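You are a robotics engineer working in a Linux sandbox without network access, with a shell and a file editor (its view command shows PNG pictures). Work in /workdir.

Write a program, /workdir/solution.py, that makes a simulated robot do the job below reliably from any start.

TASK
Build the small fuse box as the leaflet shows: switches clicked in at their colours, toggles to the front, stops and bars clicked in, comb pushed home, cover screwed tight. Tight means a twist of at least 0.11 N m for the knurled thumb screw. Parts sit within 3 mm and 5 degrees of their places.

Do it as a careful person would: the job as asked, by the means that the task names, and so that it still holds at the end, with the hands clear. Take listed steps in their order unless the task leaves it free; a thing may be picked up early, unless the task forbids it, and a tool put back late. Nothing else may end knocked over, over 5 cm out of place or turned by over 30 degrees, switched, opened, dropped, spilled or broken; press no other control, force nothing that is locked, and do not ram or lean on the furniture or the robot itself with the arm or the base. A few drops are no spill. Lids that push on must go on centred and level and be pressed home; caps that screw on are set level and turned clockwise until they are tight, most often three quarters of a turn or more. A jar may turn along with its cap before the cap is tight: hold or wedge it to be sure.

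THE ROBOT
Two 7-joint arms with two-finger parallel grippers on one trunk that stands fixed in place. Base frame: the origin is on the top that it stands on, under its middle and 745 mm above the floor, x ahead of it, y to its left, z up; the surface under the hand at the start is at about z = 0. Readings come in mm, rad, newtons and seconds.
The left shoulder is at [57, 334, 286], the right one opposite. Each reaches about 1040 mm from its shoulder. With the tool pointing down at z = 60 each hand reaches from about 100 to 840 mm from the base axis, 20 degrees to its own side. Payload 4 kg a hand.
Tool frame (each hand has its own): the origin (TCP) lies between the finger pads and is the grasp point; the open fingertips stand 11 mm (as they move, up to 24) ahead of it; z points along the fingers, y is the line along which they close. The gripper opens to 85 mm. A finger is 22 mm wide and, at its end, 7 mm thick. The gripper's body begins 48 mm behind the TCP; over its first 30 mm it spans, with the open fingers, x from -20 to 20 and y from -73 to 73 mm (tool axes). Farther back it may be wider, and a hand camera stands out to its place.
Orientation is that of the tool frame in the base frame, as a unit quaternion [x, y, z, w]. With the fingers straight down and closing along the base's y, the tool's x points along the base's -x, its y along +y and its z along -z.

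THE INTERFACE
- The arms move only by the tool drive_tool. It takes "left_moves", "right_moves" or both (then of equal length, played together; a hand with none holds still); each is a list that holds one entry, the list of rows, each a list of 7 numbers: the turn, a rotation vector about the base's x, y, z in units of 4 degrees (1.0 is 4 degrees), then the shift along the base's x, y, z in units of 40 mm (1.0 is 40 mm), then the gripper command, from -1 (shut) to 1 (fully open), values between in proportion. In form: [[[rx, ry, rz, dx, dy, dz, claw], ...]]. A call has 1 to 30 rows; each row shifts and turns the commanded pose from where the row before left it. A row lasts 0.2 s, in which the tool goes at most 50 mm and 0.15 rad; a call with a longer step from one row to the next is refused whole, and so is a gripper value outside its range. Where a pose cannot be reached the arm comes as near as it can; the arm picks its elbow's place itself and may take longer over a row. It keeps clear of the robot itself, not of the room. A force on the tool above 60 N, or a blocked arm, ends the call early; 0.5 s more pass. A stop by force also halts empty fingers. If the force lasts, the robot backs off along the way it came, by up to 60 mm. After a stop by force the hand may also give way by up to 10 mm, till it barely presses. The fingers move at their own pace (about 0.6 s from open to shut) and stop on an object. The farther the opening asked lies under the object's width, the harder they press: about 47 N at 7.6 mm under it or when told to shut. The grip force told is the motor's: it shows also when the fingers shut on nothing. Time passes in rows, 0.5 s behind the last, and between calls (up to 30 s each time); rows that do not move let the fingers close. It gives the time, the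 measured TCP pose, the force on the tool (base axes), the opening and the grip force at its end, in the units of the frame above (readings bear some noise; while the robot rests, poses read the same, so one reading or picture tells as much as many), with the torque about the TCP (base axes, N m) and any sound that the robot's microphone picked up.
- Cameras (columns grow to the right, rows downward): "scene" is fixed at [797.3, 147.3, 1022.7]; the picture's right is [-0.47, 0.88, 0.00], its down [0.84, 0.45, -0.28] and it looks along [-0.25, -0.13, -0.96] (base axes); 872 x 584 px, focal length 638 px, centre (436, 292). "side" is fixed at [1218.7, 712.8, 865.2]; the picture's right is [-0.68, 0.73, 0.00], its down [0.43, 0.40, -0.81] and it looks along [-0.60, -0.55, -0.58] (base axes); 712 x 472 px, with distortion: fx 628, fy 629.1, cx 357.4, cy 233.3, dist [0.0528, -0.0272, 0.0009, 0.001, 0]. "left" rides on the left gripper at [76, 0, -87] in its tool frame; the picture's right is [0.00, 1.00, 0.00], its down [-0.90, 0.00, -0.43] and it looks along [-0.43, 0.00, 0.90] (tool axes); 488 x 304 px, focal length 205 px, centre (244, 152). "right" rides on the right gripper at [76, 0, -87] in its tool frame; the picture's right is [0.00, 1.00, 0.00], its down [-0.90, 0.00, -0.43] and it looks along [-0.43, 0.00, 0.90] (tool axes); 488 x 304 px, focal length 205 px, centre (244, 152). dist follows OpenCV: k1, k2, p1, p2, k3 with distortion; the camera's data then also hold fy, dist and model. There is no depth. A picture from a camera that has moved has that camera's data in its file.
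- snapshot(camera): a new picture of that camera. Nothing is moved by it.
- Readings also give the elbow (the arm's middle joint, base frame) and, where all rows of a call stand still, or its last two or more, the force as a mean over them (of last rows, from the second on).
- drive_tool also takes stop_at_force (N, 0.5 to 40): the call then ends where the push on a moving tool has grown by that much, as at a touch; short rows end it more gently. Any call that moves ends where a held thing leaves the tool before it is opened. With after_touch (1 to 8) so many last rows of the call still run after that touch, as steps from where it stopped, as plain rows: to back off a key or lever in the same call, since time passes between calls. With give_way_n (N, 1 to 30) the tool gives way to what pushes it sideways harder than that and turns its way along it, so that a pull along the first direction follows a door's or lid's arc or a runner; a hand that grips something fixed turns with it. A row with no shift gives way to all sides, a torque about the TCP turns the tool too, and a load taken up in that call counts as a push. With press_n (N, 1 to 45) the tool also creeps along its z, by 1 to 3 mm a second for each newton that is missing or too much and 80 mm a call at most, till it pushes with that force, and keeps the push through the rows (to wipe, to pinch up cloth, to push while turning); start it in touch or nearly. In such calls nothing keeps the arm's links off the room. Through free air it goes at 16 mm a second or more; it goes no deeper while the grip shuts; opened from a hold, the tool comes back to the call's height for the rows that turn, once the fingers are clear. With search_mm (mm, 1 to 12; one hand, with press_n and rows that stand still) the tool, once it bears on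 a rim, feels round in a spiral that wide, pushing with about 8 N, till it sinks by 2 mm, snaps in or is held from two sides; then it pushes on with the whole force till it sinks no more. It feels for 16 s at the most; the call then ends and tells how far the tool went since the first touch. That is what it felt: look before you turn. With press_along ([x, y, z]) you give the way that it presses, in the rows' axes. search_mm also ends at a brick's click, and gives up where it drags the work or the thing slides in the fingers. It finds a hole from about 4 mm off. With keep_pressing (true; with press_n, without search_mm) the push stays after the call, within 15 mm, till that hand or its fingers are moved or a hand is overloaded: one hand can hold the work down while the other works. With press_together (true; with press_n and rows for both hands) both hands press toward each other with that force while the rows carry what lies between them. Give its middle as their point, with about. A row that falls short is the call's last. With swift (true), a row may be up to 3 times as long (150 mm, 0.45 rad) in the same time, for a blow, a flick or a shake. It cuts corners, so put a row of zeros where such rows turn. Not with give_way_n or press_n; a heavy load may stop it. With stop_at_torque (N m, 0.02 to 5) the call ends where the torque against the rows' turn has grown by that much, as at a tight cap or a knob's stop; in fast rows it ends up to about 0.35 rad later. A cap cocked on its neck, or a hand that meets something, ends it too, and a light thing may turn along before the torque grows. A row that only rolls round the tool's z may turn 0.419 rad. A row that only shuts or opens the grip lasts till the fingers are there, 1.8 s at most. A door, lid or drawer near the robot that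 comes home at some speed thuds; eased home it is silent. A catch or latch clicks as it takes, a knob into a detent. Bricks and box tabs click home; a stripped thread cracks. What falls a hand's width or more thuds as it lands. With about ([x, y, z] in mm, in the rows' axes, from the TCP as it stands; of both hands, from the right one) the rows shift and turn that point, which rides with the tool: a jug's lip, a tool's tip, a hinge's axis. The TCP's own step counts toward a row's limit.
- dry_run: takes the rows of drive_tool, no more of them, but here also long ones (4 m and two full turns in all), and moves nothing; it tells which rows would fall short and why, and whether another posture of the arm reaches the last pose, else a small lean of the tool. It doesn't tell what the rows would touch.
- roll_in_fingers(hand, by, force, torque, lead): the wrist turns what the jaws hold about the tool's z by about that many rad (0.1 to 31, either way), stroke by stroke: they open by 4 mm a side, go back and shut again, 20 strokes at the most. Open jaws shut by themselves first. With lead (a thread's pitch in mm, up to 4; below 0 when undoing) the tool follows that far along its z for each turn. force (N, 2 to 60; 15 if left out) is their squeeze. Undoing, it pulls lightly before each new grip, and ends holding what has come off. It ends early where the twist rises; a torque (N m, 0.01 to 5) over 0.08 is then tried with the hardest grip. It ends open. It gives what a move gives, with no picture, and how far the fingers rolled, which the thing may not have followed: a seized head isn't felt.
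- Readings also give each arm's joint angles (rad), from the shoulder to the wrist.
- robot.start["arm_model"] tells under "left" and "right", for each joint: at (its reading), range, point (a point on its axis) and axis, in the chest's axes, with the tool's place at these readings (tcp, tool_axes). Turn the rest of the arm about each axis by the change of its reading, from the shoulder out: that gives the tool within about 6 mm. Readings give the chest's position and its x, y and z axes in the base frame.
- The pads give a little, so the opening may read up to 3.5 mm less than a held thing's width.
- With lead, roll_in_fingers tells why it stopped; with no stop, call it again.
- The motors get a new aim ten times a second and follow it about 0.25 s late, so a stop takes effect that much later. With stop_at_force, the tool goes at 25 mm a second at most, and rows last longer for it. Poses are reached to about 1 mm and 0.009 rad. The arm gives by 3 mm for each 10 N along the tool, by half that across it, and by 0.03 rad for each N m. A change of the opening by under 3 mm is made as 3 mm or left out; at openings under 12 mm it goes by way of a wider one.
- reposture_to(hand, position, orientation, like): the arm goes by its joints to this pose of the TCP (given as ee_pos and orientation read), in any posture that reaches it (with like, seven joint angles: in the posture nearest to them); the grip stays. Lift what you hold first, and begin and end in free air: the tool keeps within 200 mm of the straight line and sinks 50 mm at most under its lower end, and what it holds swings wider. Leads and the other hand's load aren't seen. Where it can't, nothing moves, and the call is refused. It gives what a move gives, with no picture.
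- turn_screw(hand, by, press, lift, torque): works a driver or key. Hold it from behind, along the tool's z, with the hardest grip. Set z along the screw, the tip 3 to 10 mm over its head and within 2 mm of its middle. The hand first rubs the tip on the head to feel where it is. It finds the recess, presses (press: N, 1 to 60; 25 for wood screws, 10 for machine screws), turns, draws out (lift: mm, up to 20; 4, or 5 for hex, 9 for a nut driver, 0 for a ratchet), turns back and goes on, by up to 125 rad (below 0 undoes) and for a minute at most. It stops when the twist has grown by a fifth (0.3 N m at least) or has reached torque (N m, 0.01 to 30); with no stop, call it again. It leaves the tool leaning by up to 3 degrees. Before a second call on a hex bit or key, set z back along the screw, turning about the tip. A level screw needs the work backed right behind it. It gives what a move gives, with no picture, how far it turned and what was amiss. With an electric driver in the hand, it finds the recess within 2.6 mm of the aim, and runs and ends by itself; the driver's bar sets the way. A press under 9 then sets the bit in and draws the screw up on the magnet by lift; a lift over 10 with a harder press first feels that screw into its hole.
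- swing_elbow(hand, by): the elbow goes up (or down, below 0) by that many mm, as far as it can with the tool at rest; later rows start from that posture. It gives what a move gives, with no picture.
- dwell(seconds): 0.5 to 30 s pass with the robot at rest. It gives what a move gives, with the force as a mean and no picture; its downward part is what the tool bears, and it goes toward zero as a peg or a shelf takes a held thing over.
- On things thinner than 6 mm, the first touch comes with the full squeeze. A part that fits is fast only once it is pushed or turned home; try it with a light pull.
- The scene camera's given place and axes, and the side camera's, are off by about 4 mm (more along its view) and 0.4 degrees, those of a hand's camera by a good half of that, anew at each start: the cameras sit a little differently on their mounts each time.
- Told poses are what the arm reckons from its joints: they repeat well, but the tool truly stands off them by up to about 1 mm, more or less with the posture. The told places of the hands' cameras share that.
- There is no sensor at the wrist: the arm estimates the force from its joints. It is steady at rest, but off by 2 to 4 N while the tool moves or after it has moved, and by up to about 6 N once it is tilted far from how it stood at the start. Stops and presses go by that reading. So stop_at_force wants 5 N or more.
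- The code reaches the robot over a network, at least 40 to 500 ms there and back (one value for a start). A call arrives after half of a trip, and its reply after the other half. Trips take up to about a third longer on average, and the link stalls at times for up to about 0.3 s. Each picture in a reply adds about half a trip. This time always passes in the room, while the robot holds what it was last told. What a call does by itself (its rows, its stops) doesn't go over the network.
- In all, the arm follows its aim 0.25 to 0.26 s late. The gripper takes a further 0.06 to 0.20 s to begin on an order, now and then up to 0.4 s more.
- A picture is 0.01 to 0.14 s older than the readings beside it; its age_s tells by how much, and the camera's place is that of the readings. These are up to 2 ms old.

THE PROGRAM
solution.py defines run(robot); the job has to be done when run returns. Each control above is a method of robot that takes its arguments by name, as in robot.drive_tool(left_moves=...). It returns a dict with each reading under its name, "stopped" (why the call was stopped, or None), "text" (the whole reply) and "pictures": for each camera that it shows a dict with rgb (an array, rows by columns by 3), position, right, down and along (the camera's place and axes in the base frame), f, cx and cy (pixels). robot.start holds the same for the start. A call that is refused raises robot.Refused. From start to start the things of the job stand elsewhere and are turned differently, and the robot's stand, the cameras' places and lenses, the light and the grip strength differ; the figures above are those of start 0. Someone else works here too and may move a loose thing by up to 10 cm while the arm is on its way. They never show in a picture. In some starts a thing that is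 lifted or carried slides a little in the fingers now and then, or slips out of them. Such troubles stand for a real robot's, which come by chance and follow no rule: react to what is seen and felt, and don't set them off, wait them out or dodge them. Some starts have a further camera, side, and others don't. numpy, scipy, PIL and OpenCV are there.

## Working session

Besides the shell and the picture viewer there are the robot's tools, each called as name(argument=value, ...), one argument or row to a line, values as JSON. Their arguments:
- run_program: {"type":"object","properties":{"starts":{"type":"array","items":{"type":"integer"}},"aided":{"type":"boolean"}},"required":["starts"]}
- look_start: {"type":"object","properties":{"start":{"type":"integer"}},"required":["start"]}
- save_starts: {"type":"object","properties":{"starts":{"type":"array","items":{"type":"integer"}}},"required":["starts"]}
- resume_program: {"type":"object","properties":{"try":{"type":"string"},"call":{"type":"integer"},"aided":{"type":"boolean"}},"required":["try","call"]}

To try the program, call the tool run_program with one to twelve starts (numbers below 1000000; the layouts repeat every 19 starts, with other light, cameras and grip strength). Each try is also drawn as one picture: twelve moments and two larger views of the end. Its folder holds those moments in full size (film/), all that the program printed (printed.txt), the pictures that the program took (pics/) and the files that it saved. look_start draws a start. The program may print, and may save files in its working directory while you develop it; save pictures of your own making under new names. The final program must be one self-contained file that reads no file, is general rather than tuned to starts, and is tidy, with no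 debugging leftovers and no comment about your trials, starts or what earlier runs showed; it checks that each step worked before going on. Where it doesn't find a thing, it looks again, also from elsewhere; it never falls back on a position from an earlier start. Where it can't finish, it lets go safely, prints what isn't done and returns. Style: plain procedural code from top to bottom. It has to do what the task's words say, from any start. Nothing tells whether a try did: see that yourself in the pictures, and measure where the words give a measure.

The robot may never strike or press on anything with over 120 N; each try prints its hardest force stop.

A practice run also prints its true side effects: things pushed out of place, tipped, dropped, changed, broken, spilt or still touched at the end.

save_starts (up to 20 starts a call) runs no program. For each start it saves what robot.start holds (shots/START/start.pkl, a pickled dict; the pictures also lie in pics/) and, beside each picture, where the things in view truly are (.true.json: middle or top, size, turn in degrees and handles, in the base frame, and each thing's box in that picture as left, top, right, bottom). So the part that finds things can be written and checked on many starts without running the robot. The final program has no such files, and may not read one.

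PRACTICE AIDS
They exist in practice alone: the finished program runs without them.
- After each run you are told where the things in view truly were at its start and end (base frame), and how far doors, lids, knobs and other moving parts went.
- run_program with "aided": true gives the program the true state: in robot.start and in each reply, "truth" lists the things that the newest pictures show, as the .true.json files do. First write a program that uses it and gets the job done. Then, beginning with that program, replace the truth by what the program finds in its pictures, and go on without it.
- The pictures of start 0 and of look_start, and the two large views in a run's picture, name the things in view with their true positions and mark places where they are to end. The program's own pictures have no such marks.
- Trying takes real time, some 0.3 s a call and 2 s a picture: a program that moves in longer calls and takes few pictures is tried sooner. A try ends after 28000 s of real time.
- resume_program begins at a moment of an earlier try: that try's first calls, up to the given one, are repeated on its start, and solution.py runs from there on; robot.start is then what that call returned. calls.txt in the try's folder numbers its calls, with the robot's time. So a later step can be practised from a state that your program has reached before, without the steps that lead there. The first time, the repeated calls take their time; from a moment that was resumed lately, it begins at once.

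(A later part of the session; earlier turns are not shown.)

```bash
cd /workdir && cat src/25_debug.py src/30_shapes.py src/35_parts.py src/40_pictures.py
```

```text
import os, pickle, time, resource  #DBG
#DBG
#DBG
def dump(camera, data):  #DBG
    record = dict(call=state.calls, camera=camera, data={k: v for k, v in data.items() if k != "rgb"},  #DBG
                  jpg=cv2.imencode(".png", np.asarray(data["rgb"]))[1], mount=dict(state.mount), mat_tones=dict(state.mat_tones),  #DBG
                  readings={k: v for k, v in state.readings.items() if k not in ("pictures", "arm_model")},  #DBG
                  things=[{k: v for k, v in vars(t).items() if k not in ("kind", "views")} for t in state.things], built=list(state.built),  #DBG
                  bench=getattr(state, "bench", None), held=[t is state.held for t in state.things], lens=state.lens, width=dict(state.width), aim=dict(state.aim))  #DBG
    with open("dump.pkl", "ab") as file:  #DBG
        pickle.dump(record, file)  #DBG
#DBG
#DBG
state.built = []  #DBG
TEST = eval(open("/workdir/dev/test.txt").read())  #DBG
CHANCE = np.random.default_rng(int(time.time() * 1000) % 100000 + os.getpid())  #DBG
# ---------------------------------------------------------------- shapes made of blocks

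MAP_ORIGIN = np.array([200, 900])


def block(colour, x, y, z, frame=None, is_round=False):
    """A box between the given bounds, or the upright cylinder that fills them."""
    bounds = np.array([x, y, z], float)
    pose = shift(*bounds.mean(axis=1))
    return (pose if frame is None else frame @ pose), np.abs(bounds[:, 1] - bounds[:, 0]) / 2, is_round, colour


def disc(colour, x, y, radius, z, frame=None):
    return block(colour, (x - radius, x + radius), (y - radius, y + radius), z, frame, True)


def span(middle, width):
    return middle - width / 2, middle + width / 2


def shape_of(blocks):
    poses, halves, rounds, colours = zip(*blocks)
    return SimpleNamespace(poses=np.array(poses), halves=np.array(halves), rounds=np.array(rounds),
                           colours=np.array([COLOURS.index(colour) for colour in colours]))


def joined(items):
    """One shape in the base frame from (shape, pose) pairs."""
    return SimpleNamespace(poses=np.concatenate([pose @ shape.poses for shape, pose in items]),
                           halves=np.concatenate([shape.halves for shape, _ in items]),
                           rounds=np.concatenate([shape.rounds for shape, _ in items]),
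                           colours=np.concatenate([shape.colours for shape, _ in items]))


def cast(shape, eye, rays):
    """Distance, block number (-1 for none) and surface normal of what each unit ray hits first."""
    offsets = shape.poses[:, :3, 3] - eye
    aside = (offsets ** 2).sum(axis=1)[:, None] - (offsets @ rays.T) ** 2
    blocks, numbers = np.nonzero(aside < (shape.halves ** 2).sum(axis=1)[:, None])
    axes, halves, rounds = shape.poses[blocks, :3, :3], shape.halves[blocks], shape.rounds[blocks]
    start = np.einsum("bi,bij->bj", -offsets, shape.poses[:, :3, :3])[blocks]
    way = np.einsum("pi,pij->pj", rays[numbers], axes) + 1e-12
    enter = (-np.sign(way) * halves - start) / way
    leave = (np.sign(way) * halves - start) / way
    flat = (way[:, :2] ** 2).sum(axis=1)
    nearest = -(start[:, :2] * way[:, :2]).sum(axis=1) / flat
    chord = nearest ** 2 - ((start[:, :2] ** 2).sum(axis=1) - halves[:, 0] ** 2) / flat
    chord = np.sign(chord) * np.sqrt(np.abs(chord))
    enter[rounds, :2], leave[rounds, :2] = (nearest - chord)[rounds, None], (nearest + chord)[rounds, None]
    depth = enter.max(axis=1)
    hits = np.flatnonzero((depth < leave.min(axis=1)) & (depth > 0))
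    hits = hits[np.argsort(-depth[hits])]
    side = enter[hits].argmax(axis=1)
    facing = -np.eye(3)[side] * np.sign(way[hits])
    curved = rounds[hits] & (side < 2)
    facing[curved] = unit((start[hits] + way[hits] * depth[hits, None])[curved] * [1, 1, 0])
    distance, found, normals = np.full(len(rays), 1e6), np.full(len(rays), -1), np.zeros((len(rays), 3))
    distance[numbers[hits]], found[numbers[hits]] = depth[hits], blocks[hits]
    normals[numbers[hits]] = np.einsum("pij,pj->pi", axes[hits], facing)
    return distance, found, normals


def spread(length, spacing):
    """Evenly spread places between -1 and 1 on a stretch of this length."""
    count = max(1, int(round(length / spacing)))
    return (np.arange(count) + 0.5) * 2 / count - 1


def edge_points(shape, eye, spacing):
    """Points on all edges and outlines of the blocks, seen or not: places, directions, block numbers."""
    places, directions, numbers = [], [], []
    for number, (pose, half, is_round) in enumerate(zip(shape.poses, shape.halves, shape.rounds)):
        lines, points, tangents = [], [], []
        if is_round:
            angles = np.pi * spread(max(2 * np.pi * half[0], 8 * spacing), spacing)
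            ring = np.c_[np.cos(angles), np.sin(angles), 0 * angles]
            for level in (1, -1) if half[2] > 0.5 else (1,):
                points.append((ring + [0, 0, level]) * half)
                tangents.append(np.cross([0, 0, 1], ring))
            seen_from = apply(inverse(pose), eye)
            aside = np.arccos(min(1, half[0] / np.hypot(*seen_from[:2])))
            for angle in np.radians(heading(seen_from)) + np.array([aside, -aside]):
                lines.append((2, np.array([np.cos(angle), np.sin(angle), 0])))
        else:
            signs = [(1, -1) if size > 0.5 else (1,) for size in half]
            lines = [(axis, np.roll([0, a, b], axis)) for axis in range(3)
                     for a in signs[(axis + 1) % 3] for b in signs[(axis + 2) % 3]]
        for axis, corner in lines:
            if half[axis] > 0.4 * spacing:
                along = spread(2 * half[axis], spacing)[:, None] * np.eye(3)[axis]
                points.append((corner + along) * half)
                tangents.append(0 * along + np.eye(3)[axis])
        if points:
            places.append(apply(pose, np.concatenate(points)))
            directions.append(np.concatenate(tangents) @ pose[:3, :3].T)
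            numbers.append(np.full(len(places[-1]), number))
    return np.concatenate(places), np.concatenate(directions), np.concatenate(numbers)


def surface_points(shape, count):
    """About so many points spread over the outside: places, normals, the area each stands for, colours."""
    faces = []
    for pose, half, is_round, colour in zip(shape.poses, shape.halves, shape.rounds, shape.colours):
        for axis in (2,) if is_round else range(3):
            area = (np.pi if is_round else 4) * half.prod() / half[axis]
            faces += [(area, pose, half, is_round, colour, axis, side) for side in (1, -1)]
        if is_round:
            faces.append((4 * np.pi * half[0] * half[2], pose, half, True, colour, 0, 0))
    share, columns = sum(face[0] for face in faces) / count, []
    for area, pose, half, is_round, colour, axis, side in faces:
        if area < 0.1 * share:
            continue
        number = int(area / share) + 1
        even, mixed = spread(number, 1), (np.arange(number) * 1.236068 + 1) % 2 - 1
        if is_round:
            ring = np.c_[np.cos(np.pi * mixed), np.sin(np.pi * mixed), 0 * even]
            normals = 0 * ring + [0, 0, side] if side else ring
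            points = normals + (ring * np.sqrt((even[:, None] + 1) / 2) if side else np.outer(even, [0, 0, 1]))
        else:
            normals = np.tile(side * np.eye(3)[axis], (number, 1))
            points = normals.copy()
            points[:, [k for k in np.argsort(-half) if k != axis]] = np.c_[even, mixed]
        columns.append((apply(pose, points * half), normals @ pose[:3, :3].T, np.full(number, area / number),
                        np.full(number, colour)))
    places, normals, areas, colours = map(np.concatenate, zip(*columns))
    outside = ~within(shape, places + 0.05 * normals)
    return SimpleNamespace(places=places[outside], normals=normals[outside], areas=areas[outside],
                           colours=colours[outside])


def within(shape, points, margin=0.0):
    """Which points lie in the shape, or no farther than the margin from it."""
    local = np.abs((points - shape.poses[:, None, :3, 3]) @ shape.poses[:, :3, :3])
    local[shape.rounds, :, 0] = np.linalg.norm(local[shape.rounds, :, :2], axis=2)
    return (local < shape.halves[:, None] + margin).all(axis=2).any(axis=0)


def corners(shape):
    signs = np.indices((2, 2, 2)).reshape(3, -1).T * 2 - 1
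    return np.concatenate([apply(pose, signs * half) for pose, half in zip(shape.poses, shape.halves)])


def outline_points(shape, spacing):
    """Points that stand for the shape when it is tested for room."""
    edges = edge_points(shape, np.array([1e4, 0, 0]), spacing)[0]
    return np.r_[edges, surface_points(shape, len(edges) // 2).places]


def height_map(items, margin=0):
    """How high the (shape, pose) pairs stand at each square millimetre, widened by the margin."""
    image = np.zeros((1800, 1400), np.float32)
    shape = joined(items)
    outlines = corners(shape).reshape(-1, 8, 3)
    for number in np.flatnonzero(shape.rounds & (shape.poses[:, 2, 2] > 0.99)):
        ring = [about_z(45 * corner)[:3, 0] * 1.05 + [0, 0, 1] for corner in range(8)]
        outlines[number] = apply(shape.poses[number], ring * shape.halves[number])
    for outline in outlines[np.argsort(outlines[:, :, 2].max(axis=1))]:
        hull = cv2.convexHull(np.int32(16 * (outline[:, :2] + MAP_ORIGIN)))
        cv2.fillConvexPoly(image, hull, outline[:, 2].max(), shift=4)
    return cv2.dilate(image, cv2.getStructuringElement(cv2.MORPH_ELLIPSE, (2 * margin + 1, 2 * margin + 1)))


def height_at(image, points):
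    columns, rows = np.int32(points[:, :2] + MAP_ORIGIN + 0.5).T
    return image.take(rows * image.shape[1] + columns, mode="clip")


def clearance(image, points):
    """How far the points stay over a height map."""
    return (points[:, 2] - height_at(image, points)).min()
# ---------------------------------------------------------------- the kit (mm; y to the back, z up from the foot)

TABLE_TOP, MAT_TOP, PAD_TOP = 5.0, 9.0, 11.0
MAT_X, MAT_Y = 420.0, 155.0
PLATE_TOP, RAIL_TOP, RAIL_Y = 22.0, 29.5, 5.0
POST_X, POST_TOP = 113.2, 69.0
POCKET_X, POCKET_Y = 50.0, 76.0
RIB_TOP, COMB_X, COMB_Y = 37.0, 27.0, -38.0
NOTCH, SHOULDER, NOSE_TOP = 5.5, 44.0, 66.0
COVER_TOP, HANDLE_Y = 50.5, -39.0
COVER_DROP, SCREW_DROP, THREAD, FIRST_TURN = 20.0, 6.8, 5.2, 30
SWITCH_ROW = [("red", 36), ("dark", 36), ("orange", 18), ("yellow", 18), ("yellow", 18), ("orange", 18),
              ("purple", 18), ("purple", 18)]
SWITCH_X = np.cumsum([width for _, width in SWITCH_ROW]) - [width / 2 for _, width in SWITCH_ROW] - 90


def switch_blocks(colour, width):
    side, top = span(0, width - 0.4), span(NOSE_TOP, 0.4)
    blocks = [block("grey", side, (-42.5, 42.5), (NOTCH, SHOULDER)),
              block("grey", side, (-42.5, -18.2), (0, NOTCH + 1)),
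              block("grey", side, (18.2, 42.5), (0, NOTCH + 1)),
              block("grey", side, (-22.5, 22.5), (SHOULDER - 1, NOSE_TOP)),
              block(colour, span(0, width - 2.6), (10.2, 21.1), top),
              block("dark", span(0, width - 4.6), (-16.9, -0.9), top),
              block(colour, span(0, width - 5), (-15.8, -9.4), (NOSE_TOP, 74)),
              block(colour, span(0, width - 2.6), span(-22.5, 0.4), (48.6, 64.7))]
    for x in np.arange(9 - width / 2, width / 2, 18):
        for end in (1, -1):
            blocks.append(disc("slate", x, 33.1 * end, 3.3, span(SHOULDER, 0.2)))
            blocks.append(block("dark", span(x, 9), span(42.5 * end, 0.2), (17.4, 23.5)))
    return blocks


def stop_blocks():
    side = span(0, 7.8)
    return [block("slate", side, (-24, 24), (NOTCH, 34)),
            block("slate", side, (-24, -18.2), (0, NOTCH + 1)), block("slate", side, (18.2, 24), (0, NOTCH + 1))]


def bar_blocks(colour):
    return [block(colour, (-40, 40), (-7, 7), (0, 12)), block("brass", span(0, 74), span(0, 7.8), (11, 21.6))]


def comb_blocks():
    return [block("slate", span(0, 131.6), (-11.5, 0.2), (0, 13.6)),
            block("copper", span(0, 127), (-4.3, -0.4), span(13.6, 0.6)),
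            *[block("copper", span(18 * tooth, 4.3), (-1, 11.4), (6, 7.5)) for tooth in range(-3, 4)]]


def screw_blocks():
    return [disc("dark", 0, 0, 10.4, (16, 26)), disc("dark", 0, 0, 6, (12, 17)), disc("slate", 0, 0, 2.5, (0, 13))]


def holder_blocks():
    return [block("wood", (-12, 12), (-12, 12), (0, 11.8)), disc("dark", 0, 0, 2.8, span(11.8, 0.2))]


def cover_blocks():
    lid, wall, paint = (COVER_TOP - 2.5, COVER_TOP), (0, COVER_TOP), span(COVER_TOP, 0.2)
    blocks = [block("white", (-125, 125), (-95, RAIL_Y - 23.3), lid),
              block("white", (-125, 125), (RAIL_Y + 23.3, 95), lid),
              block("white", span(0, 59.5), span(HANDLE_Y, 11.5), (COVER_TOP - 1, 68)),
              block("yellow", (-96.2, -74.3), (-70.8, -51.4), paint)]
    for end in (1, -1):
        blocks += [block("white", (90.4 * end, 125 * end), (-95, 95), lid),
                   block("white", (122.5 * end, 125 * end), (-95, 95), wall),
                   block("white", (-125, 125), (92.5 * end, 95 * end), wall),
                   disc("dark", POST_X * end, RAIL_Y, 3.1, paint)]
    return blocks


def base_blocks():
    paint, rim = span(PLATE_TOP, 0.2), (PLATE_TOP, 26.4)
    blocks = [block("wood", (-130, 130), (-99, 99), (0, 16.2)),
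              block("white", span(0, 250.2), span(0, 190.2), (15, PLATE_TOP)),
              block("steel", span(0, 204.7), span(RAIL_Y, 34.9), (RAIL_TOP - 1.2, RAIL_TOP))]
    blocks += [block(colour, span(x, width - 3.4), (52.9, 59.3), paint)
               for x, (colour, width) in zip(SWITCH_X, SWITCH_ROW)]
    blocks += [block("dark", span(25 * slot, 13.7), span(RAIL_Y, 4.6), span(RAIL_TOP, 0.2))
               for slot in np.arange(-3.5, 4)]
    blocks += [block("white", span(x, 5.7), (-89, -39.5), (PLATE_TOP, RIB_TOP)) for x in (-35, 18, 71)]
    for colour, end in (("blue", -1), ("green", 1)):
        pocket = shift(POCKET_X * end, POCKET_Y)
        guide = shift(COMB_X + 68.5 * end, -39.6) @ about_z(4.7 * end)
        blocks += [block(colour, (-41, 41), (-8, 8), span(PLATE_TOP, 0.6), pocket),
                   block("white", span(0, 3.3), (-35.4, 0), (PLATE_TOP, 44.5), guide),
                   disc("white", POST_X * end, RAIL_Y, 5.9, (PLATE_TOP, POST_TOP)),
                   disc("brass", POST_X * end, RAIL_Y, 3.4, span(POST_TOP, 0.2))]
        for side in (1, -1):
            blocks += [block(colour, (-43.5, 43.5), (7.6 * side, 10.3 * side), rim, pocket),
                       block(colour, (40.8 * side, 43.5 * side), (-10.3, 10.3), rim, pocket),
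                       disc("steel", 108.2 * end, 77.2 * side, 3.7, span(PLATE_TOP, 0.6))]
    return blocks


def bench_blocks():
    """The mat, its pad and label, and the table top round it."""
    return [block("mat", (-MAT_X, MAT_X), (-MAT_Y, MAT_Y), (0, 4)), block("pad", (-135, 135), (-100, 115), (3, 6)),
            block("mask", (-414, -320), (-154, -133), (3, 4.2)),
            block("table", (-MAT_X - 30, MAT_X + 30), (-MAT_Y - 25, MAT_Y + 25), (-0.5, 0))]
< truncated lines 287-388 >
...  grips = grips_at((0, 0, 13), 90, 7.8, LEANS[:3], [0]) + grips_at((0, 0, 1.3), 0, 80, LEANS + STEEP, depth=5.7)
    return kind_of(bar_blocks(colour), [about_x(90), about_x(180)], 180, grips=grips)


def comb_kind():
    return kind_of(comb_blocks(), [about_x(90), about_x(180)], grips=grips_at((0, -5.6, 8.5), 90, 11.8, LEANS[:3], [0]))


def cover_kind():
    grips = grips_at((0, HANDLE_Y + 3, COVER_TOP + 1.5), 0, 59.5, LEANS[:3], [0])
    for grip in grips:
        grip.seats &= grip.pose[1, 0] > 0  # only from this side does the camera see through the window
    grips += grips_at((0, HANDLE_Y, COVER_TOP + 1.5), 90, 11.5, LEANS[:3])
    return kind_of(cover_blocks(), [], 360, 10.0, 3000, grips)


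def screw_kind():
    grips = grips_at((0, 0, 13), 0, 22, LEANS[:2], LEANS) + grips_at((0, 0, 9.5), 0, 22, LEANS[2:], LEANS[:6], 9)
    for lean in (122, 128, 135):
        sine, cosine = np.sin(np.radians(lean)), np.cos(np.radians(lean))
        grips += grips_at((0, 0, 25 - 22 * sine), 0, 22, [lean], depth=-22 * cosine - 2)
    return kind_of(screw_blocks(), [about_x(90), about_x(180)], FIRST_TURN, 3.0, 400, grips)


LEANS, STEEP = [0, 20, 30, 38, 45, 52, 70, 90], [110, 122, 135]
WRIST_OUTLINE = outline_points(shape_of(wrist_blocks()), 8)
LEAFLET, PEDESTAL = shape_of(leaflet_blocks()), shape_of([disc("mask", 0, 0, 47, (0, 400))])
KINDS = {"bench": kind_of(bench_blocks(), [], 180, 16.0, 5000), "base": kind_of(base_blocks(), [], 360, 10.0, 3000),
         "holder": kind_of(holder_blocks(), [], 90, 3.0, 400), "end stop": stop_kind(), "blue bar": bar_kind("blue"),
         "green bar": bar_kind("green"), "comb": comb_kind(), "cover": cover_kind(), "screw": screw_kind(),
         **{colour + " switch": switch_kind(colour, width) for colour, width in SWITCH_ROW}}
# ---------------------------------------------------------------- pictures

TOPPLED = 0.4


def picture_of(data, camera):
    """A picture with its camera's pose as told, and the parts of the robot that stand in its way."""
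    axes = Rotation.from_matrix(np.c_[data["right"], data["down"], data["along"]]).as_matrix()
    rgb = np.asarray(data["rgb"], np.float32)
    picture = SimpleNamespace(camera=camera, told=pose_of(axes, data["position"]), focal=data["f"],
                              centre=np.array([data["cx"], data["cy"]]), size=np.array(rgb.shape[1::-1]),
                              rgb=cv2.GaussianBlur(rgb, (0, 0), 0.6), hand=[], misfit=None)
    if camera in HANDS:
        picture.hand = [(shape_of(gripper_blocks(opening(camera), "mask")), tool(camera))]
    else:
        picture.hand = [(shape_of(arm_blocks(hand)), np.eye(4)) for hand in HANDS]
    return picture


def look(camera):
    data = command("snapshot", camera=camera)["pictures"][camera]
    dump(camera, data)  #DBG
    return picture_of(data, camera)


def camera_pose(picture):
    return picture.told @ state.mount[picture.camera]


def project(picture, points):
    local = apply(inverse(camera_pose(picture)), points)
    return picture.centre + picture.focal * local[:, :2] / np.maximum(local[:, 2:], 1)


def cast_pixels(picture, shape, pixels):
    """Distance, block number and tone number of what the shape shows at these pixels."""
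    pose = camera_pose(picture)
    rays = unit(np.c_[(pixels - picture.centre) / picture.focal, np.ones(len(pixels))]) @ pose[:3, :3].T
    parts = [cast(shape, pose[:3, 3], part) for part in np.array_split(rays, len(rays) // 5000 + 1)]
    distance, blocks, normals = [np.concatenate(column) for column in zip(*parts)]
    return distance, blocks, np.where(blocks < 0, TABLE, shape.colours[blocks] + len(COLOURS) * (normals[:, 2] < 0.5))


def tones_of(rgb):
    """Logarithmic brightness, red over green and green over blue."""
    red, green, blue = np.moveaxis(np.log(rgb + 6), -1, 0)
    return np.stack([(red + green + blue) / 3, red - green, green - blue], axis=-1)


def balance(picture, mat_tones):
    """Work out how badly each tone fits each pixel (0 to 100), given how the mat looks in this picture."""
    tones = (tones_of(picture.rgb) - np.float32(mat_tones)).reshape(-1, 3).T.copy()
    misses = ((((tones - row[:3, None]) / row[3:, None]) ** 2).sum(axis=0) for row in TONES)
    picture.misfit = np.array([np.int8(100 * miss / (miss + 7)) for miss in misses])
    state.mat_tones[picture.camera] = mat_tones


def expect(picture, items, afresh=True):
    """Take the items as known: note how far away they are at each pixel, and how badly they fit it."""
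    rows, columns = np.mgrid[1:picture.size[1]:2, 1:picture.size[0]:2]
    distance, _, tones = [image.reshape(rows.shape).repeat(2, axis=0).repeat(2, axis=1).ravel() for image in
                          cast_pixels(picture, joined(items + picture.hand), np.c_[columns.ravel(), rows.ravel()])]
    if picture.misfit is None:
        bare, usual = tones_of(picture.rgb.reshape(-1, 3)[tones == MAT][::7]), state.mat_tones.get(picture.camera)
        if usual is not None:
            bare = bare[(np.abs(bare - usual) < [0.6, 0.1, 0.1]).all(axis=1)]
        balance(picture, np.median(bare, axis=0) if len(bare) > 200 or usual is None else usual)
    known = picture.misfit[tones, np.arange(len(tones))].clip(0, 70) * (tones % len(COLOURS) != MASK)
    ground = tones % len(COLOURS) <= TABLE
    known[ground] = np.minimum(known, picture.misfit[:TABLE + 1].min(axis=0) + 15)[ground]
    if not afresh:
        known, distance = np.where(distance < picture.distance, known, picture.known), \
            np.minimum(distance, picture.distance)
    picture.known, picture.distance = known, np.float32(distance)


def support(picture, surface, poses, every=1):
    """For each pose: how many more pixels are explained with a thing there, and how many it fills."""
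    places, normals, areas, colours = [column[::every] for column in vars(surface).values()]
    places, normals = np.float32(np.c_[places, np.ones(len(places))].T), np.float32(normals.T)
    (width, height), (middle_x, middle_y) = picture.size.tolist(), picture.centre.tolist()
    explained, filled = [], []
    for part in np.array_split(poses, len(poses) * len(areas) // 50000 + 1):
        local = np.float32(inverse(camera_pose(picture))[:3] @ part)
        x, y, z = [np.ascontiguousarray(local[:, axis]) @ places for axis in range(3)]
        eyes = -np.einsum("nij,ni->nj", local[:, :, :3], local[:, :, 3])
        facing = np.maximum(eyes @ normals - (places[:3] * normals).sum(axis=0), 0)
        scale = np.float32(picture.focal) / np.maximum(z, 20)
        column, row = np.int32(x * scale + middle_x), np.int32(y * scale + middle_y)
        seen = (column > 0) & (column < width) & (row > 0) & (row < height)
        pixel = (row * width + column) * seen
        seen &= x * x + y * y + z * z < (picture.distance.take(pixel) + 1.5) ** 2
        tones = colours + len(COLOURS) * (np.float32(part[:, 2, :3]) @ normals < 0.5)
        gain = picture.known.take(pixel) - picture.misfit.take(tones * (width * height) + pixel)
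        weight = facing * seen * (scale * scale * scale) * np.float32(areas * every / picture.focal)
        explained.append((weight * gain).sum(axis=1) / 100)
        filled.append(weight.sum(axis=1))
    return np.concatenate(explained), np.concatenate(filled)


def merit(pictures, kind, poses, every=1):
    """What a thing explains at each pose, counting more where it stands upright and explains most of what it fills."""
    explained, filled = np.sum([support(picture, kind.surface, poses, every) for picture in pictures], axis=0)
    upright = (poses[:, 2, 2] > 0.9) | (len(pictures) > 1)
    return explained * (explained / (filled + 30)) ** 2 * np.where(upright, 1, TOPPLED)


def moved_about(poses, offsets, angles):
    """Every pose turned about its own upright by each angle and shifted by each offset."""
    turns = np.array([about_z(angle)[:3, :3] for angle in angles])
    result = np.tile(np.float32(poses)[:, None, None], (1, len(angles), len(offsets), 1, 1))
    result[..., :3, :3] = turns[None, :, None] @ result[..., :3, :3]
    result[..., :offsets.shape[1], 3] += offsets
    return result.reshape(-1, 4, 4)


def grid(half_x, half_y, step):
    axes = [np.arange(-int(half / step), int(half / step) + 1) * step for half in (half_x, half_y)]
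    return np.stack(np.meshgrid(*axes), axis=-1).reshape(-1, 2)


def polish(picture, kind, pose):
    """The best pose near this one on the same ground, with its merit."""
    for part in (1, 0.5, 0.5, 0.5, 0.25, 0.25, 0.12):
        step = kind.step * part
        poses = moved_about([pose @ shift(*kind.middle)], grid(step, step, step), np.array([0, -8, 8]) * part)
        poses = poses @ shift(*-kind.middle)
        merits = merit([picture], kind, poses)
        pose = poses[merits.argmax()]
    return merits.max(), pose_of(turn(turn_vector(pose)), pose[:3, 3])


def guesses(picture, kind, spots):
    """Poses worth a closer look for a kind of thing that rests with its middle over one of the spots."""
    kept = []
    for rest in kind.rests:
        for part in np.array_split(spots, len(spots) // 500 + 1):
            angles = np.arange(0, kind.period if abs(rest[2, 2]) > 0.9 else 360, 12)
            poses = moved_about([rest], part, angles) @ np.float32(shift(*-kind.middle))
            explained, filled = support(picture, kind.surface, poses, len(kind.surface.areas) // 60)
            kept.append(poses[explained > -0.05 * filled])
    return np.concatenate(kept)


def alike(poses, pose, kind):
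    """Which poses differ little from this one."""
    near = np.linalg.norm((poses - pose)[:, :3] @ np.r_[kind.middle, 1], axis=1) < 2.5 * kind.step
    return near & (np.abs(poses - pose)[:, :3, :3].max(axis=(1, 2)) < 0.8)


def best_guess(picture, kind, poses, count=4):
    """Polish the best few different poses; gives the merit and pose of the winner."""
    poses = poses[np.argsort(-merit([picture], kind, poses))]
    found = []
    while len(poses) and len(found) < count:
        found.append(polish(picture, kind, poses[0]))
        poses = poses[~alike(poses, poses[0], kind)]
    return max(found, key=lambda pair: pair[0], default=(0.0, None))


def visible_edges(picture, shape, pose, others):
    """Edge points of a shape that the picture should show: places, pixels, directions across them, tone steps."""
    scene, eye = joined([(shape, pose)] + others + picture.hand), camera_pose(picture)[:3, 3]
    spacing = max(2.5 * np.linalg.norm(pose[:3, 3] - eye) / picture.focal, shape.halves.max() / 30)
    places, directions, blocks = edge_points(joined([(shape, pose)]), eye, spacing)
    pixels = project(picture, places)
    inside = ((pixels > 5) & (pixels < picture.size - 5)).all(axis=1)
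    places, directions, blocks, pixels = places[inside], directions[inside], blocks[inside], pixels[inside]
    across = unit(project(picture, places + 0.1 * directions) - pixels) @ [[0, 1], [-1, 0]]
    near = [cast_pixels(picture, scene, pixels + side * across) for side in (-0.05, 0.05)]
    keep = np.abs(np.minimum(near[0][0], near[1][0]) - np.linalg.norm(places - eye, axis=1)) < 0.6
    keep &= (near[0][1] == blocks) | (near[1][1] == blocks)
    places, pixels, across = places[keep], pixels[keep], across[keep]
    first, second = [cast_pixels(picture, scene, pixels + side * across)[2] for side in (-1.2, 1.2)]
    keep = (first != second) & (first % len(COLOURS) != MASK) & (second % len(COLOURS) != MASK)
    return places[keep], pixels[keep], across[keep], (TONES[second] - TONES[first])[keep, :3]


def edge_offsets(picture, pixels, across, expected, reach):
    """How far across each expected edge the picture shows one, and how clearly (0 to 1)."""
    steps = np.arange(-reach - 1, reach + 1.01, 0.5)
    lines = pixels[:, None] + steps[:, None] * across[:, None] - 0.5
    along = (across @ [[0, 1], [-1, 0]])[:, None]
    profile = sum(cv2.remap(picture.rgb, np.float32(lines + aside * along), None, cv2.INTER_CUBIC,
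                            borderMode=cv2.BORDER_REPLICATE) for aside in (-1, 0, 1)).clip(0) / 3
    slope = np.linalg.norm(profile[:, 2:] - profile[:, :-2], axis=2)
    tones = tones_of(profile)
    change = (tones[:, 2:] - tones[:, :-2]) * [1, 2, 2]
    agreement = (unit(change) * unit(expected * [1, 2, 2])[:, None]).sum(axis=2)
    clarity = np.clip(np.linalg.norm(change, axis=2) / 0.2 - 0.15, 0, 1) * np.clip(0.5 + 0.7 * agreement, 0, 1)
    clarity = clarity[:, 1:-1] * (slope[:, 1:-1] >= slope[:, 2:]) * (slope[:, 1:-1] > slope[:, :-2])
    best = (clarity * np.exp(-(steps[2:-2] / reach) ** 2)).argmax(axis=1)
    rows = np.arange(len(best))
    before, peak, after = [slope[rows, best + k] for k in range(3)]
    between_steps = np.clip(0.25 * (before - after) / (before - 2 * peak + after - 1e-6), -0.25, 0.25)
    return steps[best + 2] + between_steps, clarity[rows, best]


def nudge(values):
    """A small shift (mm) and turn (degrees) as a pose."""
    return pose_of(turn(np.radians(values[3:])), values[:3])


def fit(pictures, shape, start, slack, others, mount_slack=None, reaches=(6, 4, 3, 2, 1.5, 1.5), pivot=np.eye(4)):
    """Fit a shape's edges to pictures of one camera; with mount_slack the camera's mount is fitted as well.

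    The slack says how far the pose may shift and turn in the pivot's axes (given in the shape's frame).
    Gives the pose and the share of its edges that the pictures show.
    """
    camera, values = pictures[0].camera, np.zeros(12)
    mount, spreads = state.mount[camera], np.r_[slack, np.full(6, 1e-4) if mount_slack is None else mount_slack]
    pose, share = start, 0.0
    for reach in reaches:
        columns = []
        for picture in pictures:
            places, pixels, across, expected = visible_edges(picture, shape, pose, others)
            if len(places) < 8:
                continue
            changes = [frame @ nudge(sign * 0.01 * small) @ inverse(frame)
                       for frame, sign in ((pose @ pivot, 1), (camera_pose(picture), -1)) for small in np.eye(6)]
            slopes = [((project(picture, apply(change, places)) - pixels) * across).sum(axis=1) / 0.01
                      for change in changes]
            columns.append((np.transpose(slopes), *edge_offsets(picture, pixels, across, expected, reach)))
        if not columns:
            return start, 0.0
        slopes, offsets, clarity = map(np.concatenate, zip(*columns))
        step = np.zeros(12)
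        for _ in range(6):
            weights = clarity / (1 + ((offsets - slopes @ step) / (0.3 * reach)) ** 2) / reach ** 2
            step = np.linalg.solve(slopes.T @ (slopes * weights[:, None]) + np.diag(spreads ** -2.0),
                                   slopes.T @ (weights * offsets) - values / spreads ** 2)
        values += step
        pose, state.mount[camera] = start @ pivot @ nudge(values[:6]) @ inverse(pivot), mount @ nudge(values[6:])
        share = np.mean((clarity > 0.15) & (np.abs(offsets - slopes @ step) < 0.9))
    return pose, share
```

```bash
cd /workdir && cat src/45_finding.py
```

```text
# ---------------------------------------------------------------- finding things

LEAST_LIKENESS, LEAST_SHARE, SURE_SHARE = 0.1, 0.5, 0.6
ANY_WAY_UP = [pose_of(matrix) for matrix in Rotation.random(1200, 0).as_matrix()]


def items_of(things):
    return [(thing.kind.shape, thing.pose) for thing in things if thing.pose is not None]


def surroundings(*left_out):
    """All that is known to stand on the table, as (shape, pose) pairs."""
    things = [thing for thing in state.things if not any(thing is one for one in left_out)]
    pedestals = [(PEDESTAL, shift(*state.arms[hand].shoulder[:2])) for hand in HANDS]
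    return items_of(things) + [(KINDS["bench"].shape, state.bench), (LEAFLET, state.bench)] + pedestals


def middle_of(thing):
    return apply(thing.pose, thing.kind.middle)


def likeness(picture, kind, pose):
    """The share of its pixels that a thing at this pose explains."""
    explained, filled = support(picture, kind.surface, pose[None])
    return explained[0] / (filled[0] + 30)


def is_buried(kind, pose):
    """Whether much of a thing at this pose would be inside the base and what is built on it."""
    points, base = apply(pose, kind.outline), items_of([state.base])
    return bool(base) and np.mean(points[:, 2] < height_at(height_map(base), points) - 3) > 0.4


def find_bench(picture):
    """The mat's pose, with y towards the leaflet behind it; None where the picture shows no mat."""
    tones = tones_of(picture.rgb[::3, ::3]).reshape(-1, 3)
    low, high = np.percentile(tones[:, 0], [90, 97])
    balance(picture, np.median(tones[(tones[:, 0] >= low) & (tones[:, 0] <= high)], axis=0) - [0.86, -0.18, -0.18])
    contrast = (picture.misfit[TABLE] - picture.misfit[MAT]) // 4
    picture.misfit[:] = picture.known = 0 * contrast
    picture.misfit[MAT], picture.misfit[TABLE] = -contrast, 4 * contrast
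    picture.distance = np.full(len(contrast), 1e4, np.float32)
    kind = KINDS["bench"]
    spots = np.c_[grid(250, 300, 12) + [450, 0]] @ np.eye(2, 3) + [0, 0, TABLE_TOP]
    poses = moved_about([np.eye(4)], spots, np.arange(0, 180, 5))
    pose = best_guess(picture, kind, poses[np.argsort(-merit([picture], kind, poses, 16))[:1000]])[1]
    found, picture.misfit = likeness(picture, kind, pose), None
    if found < 0.03:
        return None
    pose = pose if pose[:3, 1] @ pose[:3, 3] < 0 else pose @ about_z(180)
    return fit([picture], shape_of(bench_blocks()[:1]), pose, [10, 10, 0.1, 0.01, 0.01, 2], [], reaches=(8, 6, 4, 2))[0]


def lose(thing):
    """Give up a thing's pose, but remember where it was."""
    if thing.pose is not None:
        thing.last = middle_of(thing)
    thing.pose, thing.views = None, []


def shown(picture, kind, points, size):
    """Round each point: the share of pixels that nothing known explains and that have the colours of this kind."""
    pixels = project(picture, points).astype(int)
    inside = ((pixels >= 0) & (pixels < picture.size)).all(axis=1)
    blur = int(size * picture.focal / np.linalg.norm(points.mean(axis=0) - picture.told[:3, 3])) + 3
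    tones = np.unique(kind.shape.colours)
    image = picture.known - picture.misfit[np.r_[tones, tones + len(COLOURS)]].min(axis=0) > 10
    image = cv2.blur(np.float32(image).reshape(picture.size[::-1]), (blur, blur))
    return image[(pixels * inside[:, None])[:, 1], (pixels * inside[:, None])[:, 0]] * inside


def promising(picture, kind, places):
    """Spots for a thing to rest on, among these places on the mat or table, where the picture shows its colours."""
    floors = surroundings(*[thing for thing in state.things if kind.big or not thing.kind.big])
    spots = np.c_[places, np.maximum(height_at(height_map(floors), places), TABLE_TOP)]
    return spots[(shown(picture, kind, spots + [0, 0, kind.size.min() / 2], kind.size.min()) > 0.3)
                 & (spots[:, 2] < PAD_TOP + 1)]


def refine(picture, thing, pose):
    """Fit a resting thing to the picture's edges, from this guess. Gives the pose and the share of edges seen.

    A thing that lies askew is fitted together with its earlier views.
    """
    level, others = inverse(pose) @ shift(*apply(pose, thing.kind.middle)), surroundings(thing)
    if thing.views and np.abs(pose[2, :3]).max() < 0.99999:
        pose = fit([picture, *thing.views], thing.kind.shape, pose, [2] * 6, others, None, (3, 2, 1.5), level)[0]
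        return pose, fit([picture], thing.kind.shape, pose, [0.5] * 6, others, None, (2, 1.5), level)[1]
    return fit([picture], thing.kind.shape, pose, [5, 5, 0.3, 0.2, 0.2, 6], others, pivot=level,
               reaches=(6, 4, 3, 2, 1.5, 1.5) if picture.camera in HANDS else (3, 2, 1.5))


def untwisted(kind, pose):
    """The pose of a round thing with its x axis level; that of any other thing as it is."""
    axis = pose[:3, 2]
    across = unit(np.cross(axis, [0, 0, 1] if abs(axis[2]) < 0.99 else [0, 1, 0]))
    return pose_of(np.c_[across, np.cross(axis, across), axis], pose[:3, 3]) if kind.period < 90 else pose


def shows_shank(picture, kind, pose):
    """Whether this would be an upright screw, though something bright stands in the middle of its dark head."""
    if kind is not KINDS["screw"] or pose[2, 2] < 0.9:
        return False
    places = grid(8, 8, 0.5)
    pixels = project(picture, apply(pose @ shift(z=kind.size[2]), places[np.hypot(*places.T) < 8] @ np.eye(2, 3)))
    columns, rows = pixels.astype(int).clip(0, picture.size - 1).T
    usual, brightest = np.percentile(tones_of(picture.rgb[rows, columns])[:, 0], [30, 97])
    return brightest - usual > 0.35


def refine_each_rest(picture, thing, pose, poses):
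    """Refine a guess and its rivals among the poses, which rest otherwise in the same place; gives the best."""
    kind, rivals = thing.kind, [pose]
    poses = poses[np.linalg.norm((poses - pose)[:, :2] @ np.r_[kind.middle, 1], axis=1) < 25]
    for rest in kind.rests if picture.camera in HANDS else ():
        if rest[2, :3] @ pose[2, :3] < 0.9:
            rivals.append(best_guess(picture, kind, poses[poses[:, 2, :3] @ rest[2, :3] > 0.9][:100], 2)[1])
    fits = [refine(picture, thing, rival) for rival in rivals if rival is not None]
    scores = [share + likeness(picture, kind, pose) - 0.5 * shows_shank(picture, kind, pose) for pose, share in fits]
    if len(fits) > 1: log("  rests", *[f"{pose[2, :3].round().astype(int)}:{share:.2f}/{score:.2f}" for (pose, share), score in zip(fits, scores)])  #DBG
    return fits[np.argmax(scores) if max(scores) > scores[0] + 0.07 else 0]


def spot(picture, things, region):
    """Search a region (its pose, half length and half width) for these things, the clearest first."""
    frame, half_x, half_y = region
    waiting = {thing.name: [one for one in things if one.name == thing.name] for thing in things}
    poses, best, misses = {}, {}, 0
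    for name, (thing, *_) in waiting.items():
        places = grid(half_x, half_y, thing.kind.step) @ frame[:2, :2].T + frame[:2, 3]
        poses[name], best[name] = guesses(picture, thing.kind, promising(picture, thing.kind, places)), (np.inf, None, False)
    while best and misses < 4 + len(things):
        name = max(best, key=lambda key: best[key][0])
        thing, (_, pose, fresh) = waiting[name][0], best[name]
        if not fresh:
            merits = merit([picture], thing.kind, poses[name], 4)
            poses[name] = poses[name][np.argsort(-merits)[:(merits > 0).sum()]]
            best[name] = (*best_guess(picture, thing.kind, poses[name][:300]), True)
            continue
        if pose is None or likeness(picture, thing.kind, pose) < LEAST_LIKENESS:
            del best[name]
            continue
        fitted, share = refine_each_rest(picture, thing, pose, poses[name])
        if name != "holder" and (share < 0.7 or picture.camera in HANDS): log("  spot", picture.camera, name, apply(fitted, thing.kind.middle), heading(fitted[:3, 0]), "up", fitted[2, 2], "share", share, "like", likeness(picture, thing.kind, pose))  #DBG
        if share > LEAST_SHARE and not is_buried(thing.kind, fitted):
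            waiting[name].pop(0).pose = fitted
            expect(picture, items_of([thing]), afresh=False)
        else:
            distance = picture.distance
            expect(picture, [(thing.kind.shape, pose)], afresh=False)
            picture.distance, misses = distance, misses + 1
        best = {key: (*value[:2], False) for key, value in best.items() if waiting[key]}


def spot_missing(picture, volumes=(1e6, 5e4, 1e4, 0)):
    """Search the mat and its borders for the things that have no pose, in groups of falling volume."""
    expect(picture, surroundings())
    for most, least in zip((np.inf, *volumes), volumes):
        things = [thing for thing in state.things if thing.pose is None and least < thing.kind.size.prod() <= most]
        spot(picture, things, (state.bench, MAT_X + 90, MAT_Y + 30))


def heights_over(ground, outline, poses):
    """For each pose, how far the outline stays over the ground."""
    points = np.float32(outline) @ poses[:, :3, :3].transpose(0, 2, 1) + poses[:, None, :3, 3]
    return (points[..., 2] - height_at(ground, points.reshape(-1, 3)).reshape(points.shape[:2])).min(axis=1)


def tumbled_guesses(pictures, kind, place, ground):
    """Poses, any way up, of a thing's middle near this place where all pictures show its colours."""
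    places = grid(170, 170, 1.5 * kind.step) + place[:2]
    floor = np.maximum(height_at(cv2.erode(ground, np.ones((15, 15), np.uint8)), places), TABLE_TOP)
    points = np.concatenate([np.c_[places, floor + height] for height in
                             np.arange(kind.size.min() / 2, kind.size.max() / 2 + 25, 1.5 * kind.step)])
    scores = sum(np.sqrt(shown(picture, kind, points, size)) for picture in pictures for size in np.sort(kind.size)[1:])
    middles = []
    for _ in range(10):
        middles.append(points[scores.argmax()])
        scores[np.linalg.norm(points - middles[-1], axis=1) < 0.3 * kind.size.max()] = 0
    turns = [about_z(angle) @ placed(rest, 0) for rest in kind.rests for angle in range(0, 360, 10)]
    return moved_about([*turns, *ANY_WAY_UP], np.array(middles), [0])


def climb(pictures, kind, poses, ground):
    """From these poses of a thing's middle, the few different ones that fit pictures and ground best."""
    random, back, outline = np.random.default_rng(0), np.float32(shift(*-kind.middle)), kind.outline[::3]

    def worth(tried, every):
        resting = np.exp(-(heights_over(ground, outline, tried @ back) / 5) ** 2) if every < 8 else 1
        return merit(pictures, kind, tried @ back, every) * (0.5 + 0.5 * resting)

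    poses = poses[np.argsort(-worth(poses, len(kind.surface.areas) // 60 + 8))[:600]]
    for count, every, scales in ((40, 5, np.linspace(1, 0.3, 14)), (6, 1, np.linspace(0.5, 0.1, 14))):
        waiting, poses = poses[np.argsort(-worth(poses, every))], []
        while len(waiting) and len(poses) < count:
            poses.append(waiting[0])
            waiting = waiting[(np.abs(waiting - waiting[0]) > [0.35, 0.35, 0.35, 3 * kind.step]).any(axis=(1, 2))]
        poses = np.array(poses)
        for scale in scales:
            steps = random.normal(size=(24, 6)) * scale * np.r_[0, np.ones(23)][:, None]
            tried = np.repeat(poses[:, None], 24, axis=1)
            tried[..., :3, :3] = Rotation.from_rotvec(0.17 * steps[:, 3:]).as_matrix() @ tried[..., :3, :3]
            tried[..., :3, 3] += kind.step * steps[:, :3]
            best = worth(tried.reshape(-1, 4, 4), every).reshape(-1, 24).argmax(axis=1)
            poses = tried[np.arange(len(poses)), best]
    return [pose_of(turn(turn_vector(pose)), pose[:3, 3]) @ shift(*-kind.middle) for pose in poses]


def spot_tumbled(pictures, thing, place):
    """Search round a place, in pictures from several sides, for a thing that may lie any way up and on anything."""
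    kind, others = thing.kind, surroundings(thing)
    ground, found = height_map(others), []
    for guess in climb(pictures, kind, tumbled_guesses(pictures, kind, place, ground), ground):
        pose, share = fit(pictures, kind.shape, guess, [3, 3, 3, 6, 6, 6], others, pivot=shift(*kind.middle))
        like = np.mean([likeness(picture, kind, pose) for picture in pictures])
        log("  tumbled", thing.name, apply(pose, kind.middle), "z row", pose[2, :3] * 10, "share", share, "like", like, "over", clearance(ground, apply(pose, kind.outline)))  #DBG
        if share > LEAST_SHARE and like > 0 and not is_buried(kind, pose):
            found.append((share + like, pose))
    if found:
        pose = untwisted(kind, max(found, key=lambda pair: pair[0])[1])
        thing.pose, thing.views = pose, pictures
        axis = np.abs(pose[2, :3]).argmax()
        if abs(pose[2, axis]) > 0.996 and apply(pose, kind.outline)[:, 2].min() < PAD_TOP + 2:
            level = pose_of(turn(np.cross(pose[:3, axis], [0, 0, pose[2, axis]])) @ pose[:3, :3], middle_of(thing))
            thing.pose = level @ shift(*-kind.middle)
            thing.pose[2, 3] -= apply(thing.pose, kind.outline)[:, 2].min() - max(
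                TABLE_TOP, height_at(height_map([(KINDS["bench"].shape, state.bench)]), level[None, :3, 3])[0])
        for picture in pictures:
            expect(picture, items_of([thing]), afresh=False)


def locate(hand, thing):
    """Find a thing with a hand's camera: where it is thought to be, or else round about."""
    picture, frame = look(hand), shift(*middle_of(thing))
    if thing.views:
        thing.pose, share = refine(picture, thing, thing.pose)
        log("  askew", middle_of(thing), "share", share)  #DBG
        if share > SURE_SHARE:
            return True
    lose(thing)
    expect(picture, surroundings())
    for reach in (5 * thing.kind.step, 130):
        if thing.pose is None:
            spot(picture, [thing], (frame, reach, reach))
    if thing.name == "screw":
        spot(picture, [one for one in state.things if one.name == "holder" and one.pose is None], (frame, 90, 90))
    return thing.pose is not None


def check_hold(picture):
    """Measure how the held thing sits, as it may slide down or swing in the fingers. False where it isn't seen."""
    thing, here, others = state.held, tool(state.held.hand), surroundings()
    down, pads = -here[2, :3] * [1, 0, 1], shift(z=fingertip(thing.grip.width) - 8)
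    slides = [shift(*depth * down) for depth in range(0, 19, 3)]

    def fitted(change, slack):
        guess = here @ change @ thing.taken
        return fit([picture], thing.kind.shape, guess, slack, others, None, (3, 2, 1.5, 1.5), inverse(guess) @ here @ pads)

    fits = [fitted(slide, [0.25, 0.7, 0.8, 0.25, 0.3, 0.3]) for slide in slides]
    pose, share = fits[np.argmax([share - 0.02 * number for number, (_, share) in enumerate(fits)])]
    shares = np.array([share for _, share in fits]) * 100  #DBG
    if share < 0.62:
        expect(picture, others)
        changes = np.array([slide @ shift(x=x) @ pads @ about_y(angle) @ inverse(pads)
                            for slide in slides for x in (0, -3, 3, -7, 7) for angle in np.arange(-60, 61, 2.5)])
        gains = support(picture, thing.kind.surface, here @ changes @ thing.taken, 3)[0]
        changes, swung = changes[np.argsort(-gains)], [fitted(np.eye(4), [1.5, 0.7, 1.5, 0.25, 3, 0.3])]
        for _ in range(4):
            swung.append(fitted(changes[0], [1.5, 0.7, 1.5, 0.25, 3, 0.3]))
            changes = changes[(np.abs(changes @ pads - changes[0] @ pads) > [0.15, 0.15, 0.15, 4]).any(axis=(1, 2))]
        log("  swung?", *[share for _, share in swung])  #DBG
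        pose, share = max([(pose, share + 0.15), *swung], key=lambda pair: pair[1])
    change = inverse(here) @ pose @ inverse(thing.taken)  #DBG
    log("  hold", change[:3, 3], np.degrees(turn_vector(change)), "share", share, shares.astype(int), "w", opening(thing.hand))  #DBG
    if share > LEAST_SHARE:
        thing.hold = inverse(here) @ pose
    return share > LEAST_SHARE


def check_base(picture):
    """Measure afresh where the base stands with all that is built on it."""
    base, before = state.base, state.base.pose
    if state.held:
        picture.hand.append((state.held.kind.shape, tool(state.held.hand) @ state.held.hold))
    level = shift(*before[:2, 3], PAD_TOP) @ about_z(heading(before[:3, 0]))
    pose, share = fit([picture], base.kind.shape, level, [4, 4, 0.8, 0.2, 0.2, 3], surroundings(base))
    change = inverse(before) @ pose  #DBG
    log("  base", change[:3, 3], np.degrees(turn_vector(change)), "share", share)  #DBG
    base.pose = pose if share > SURE_SHARE else None
    if base.pose is None:
        expect(picture, surroundings())
        spot(picture, [base], (level, 120, 120))
    found = base.pose is not None
    base.pose = base.pose if found else before
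    return found
```

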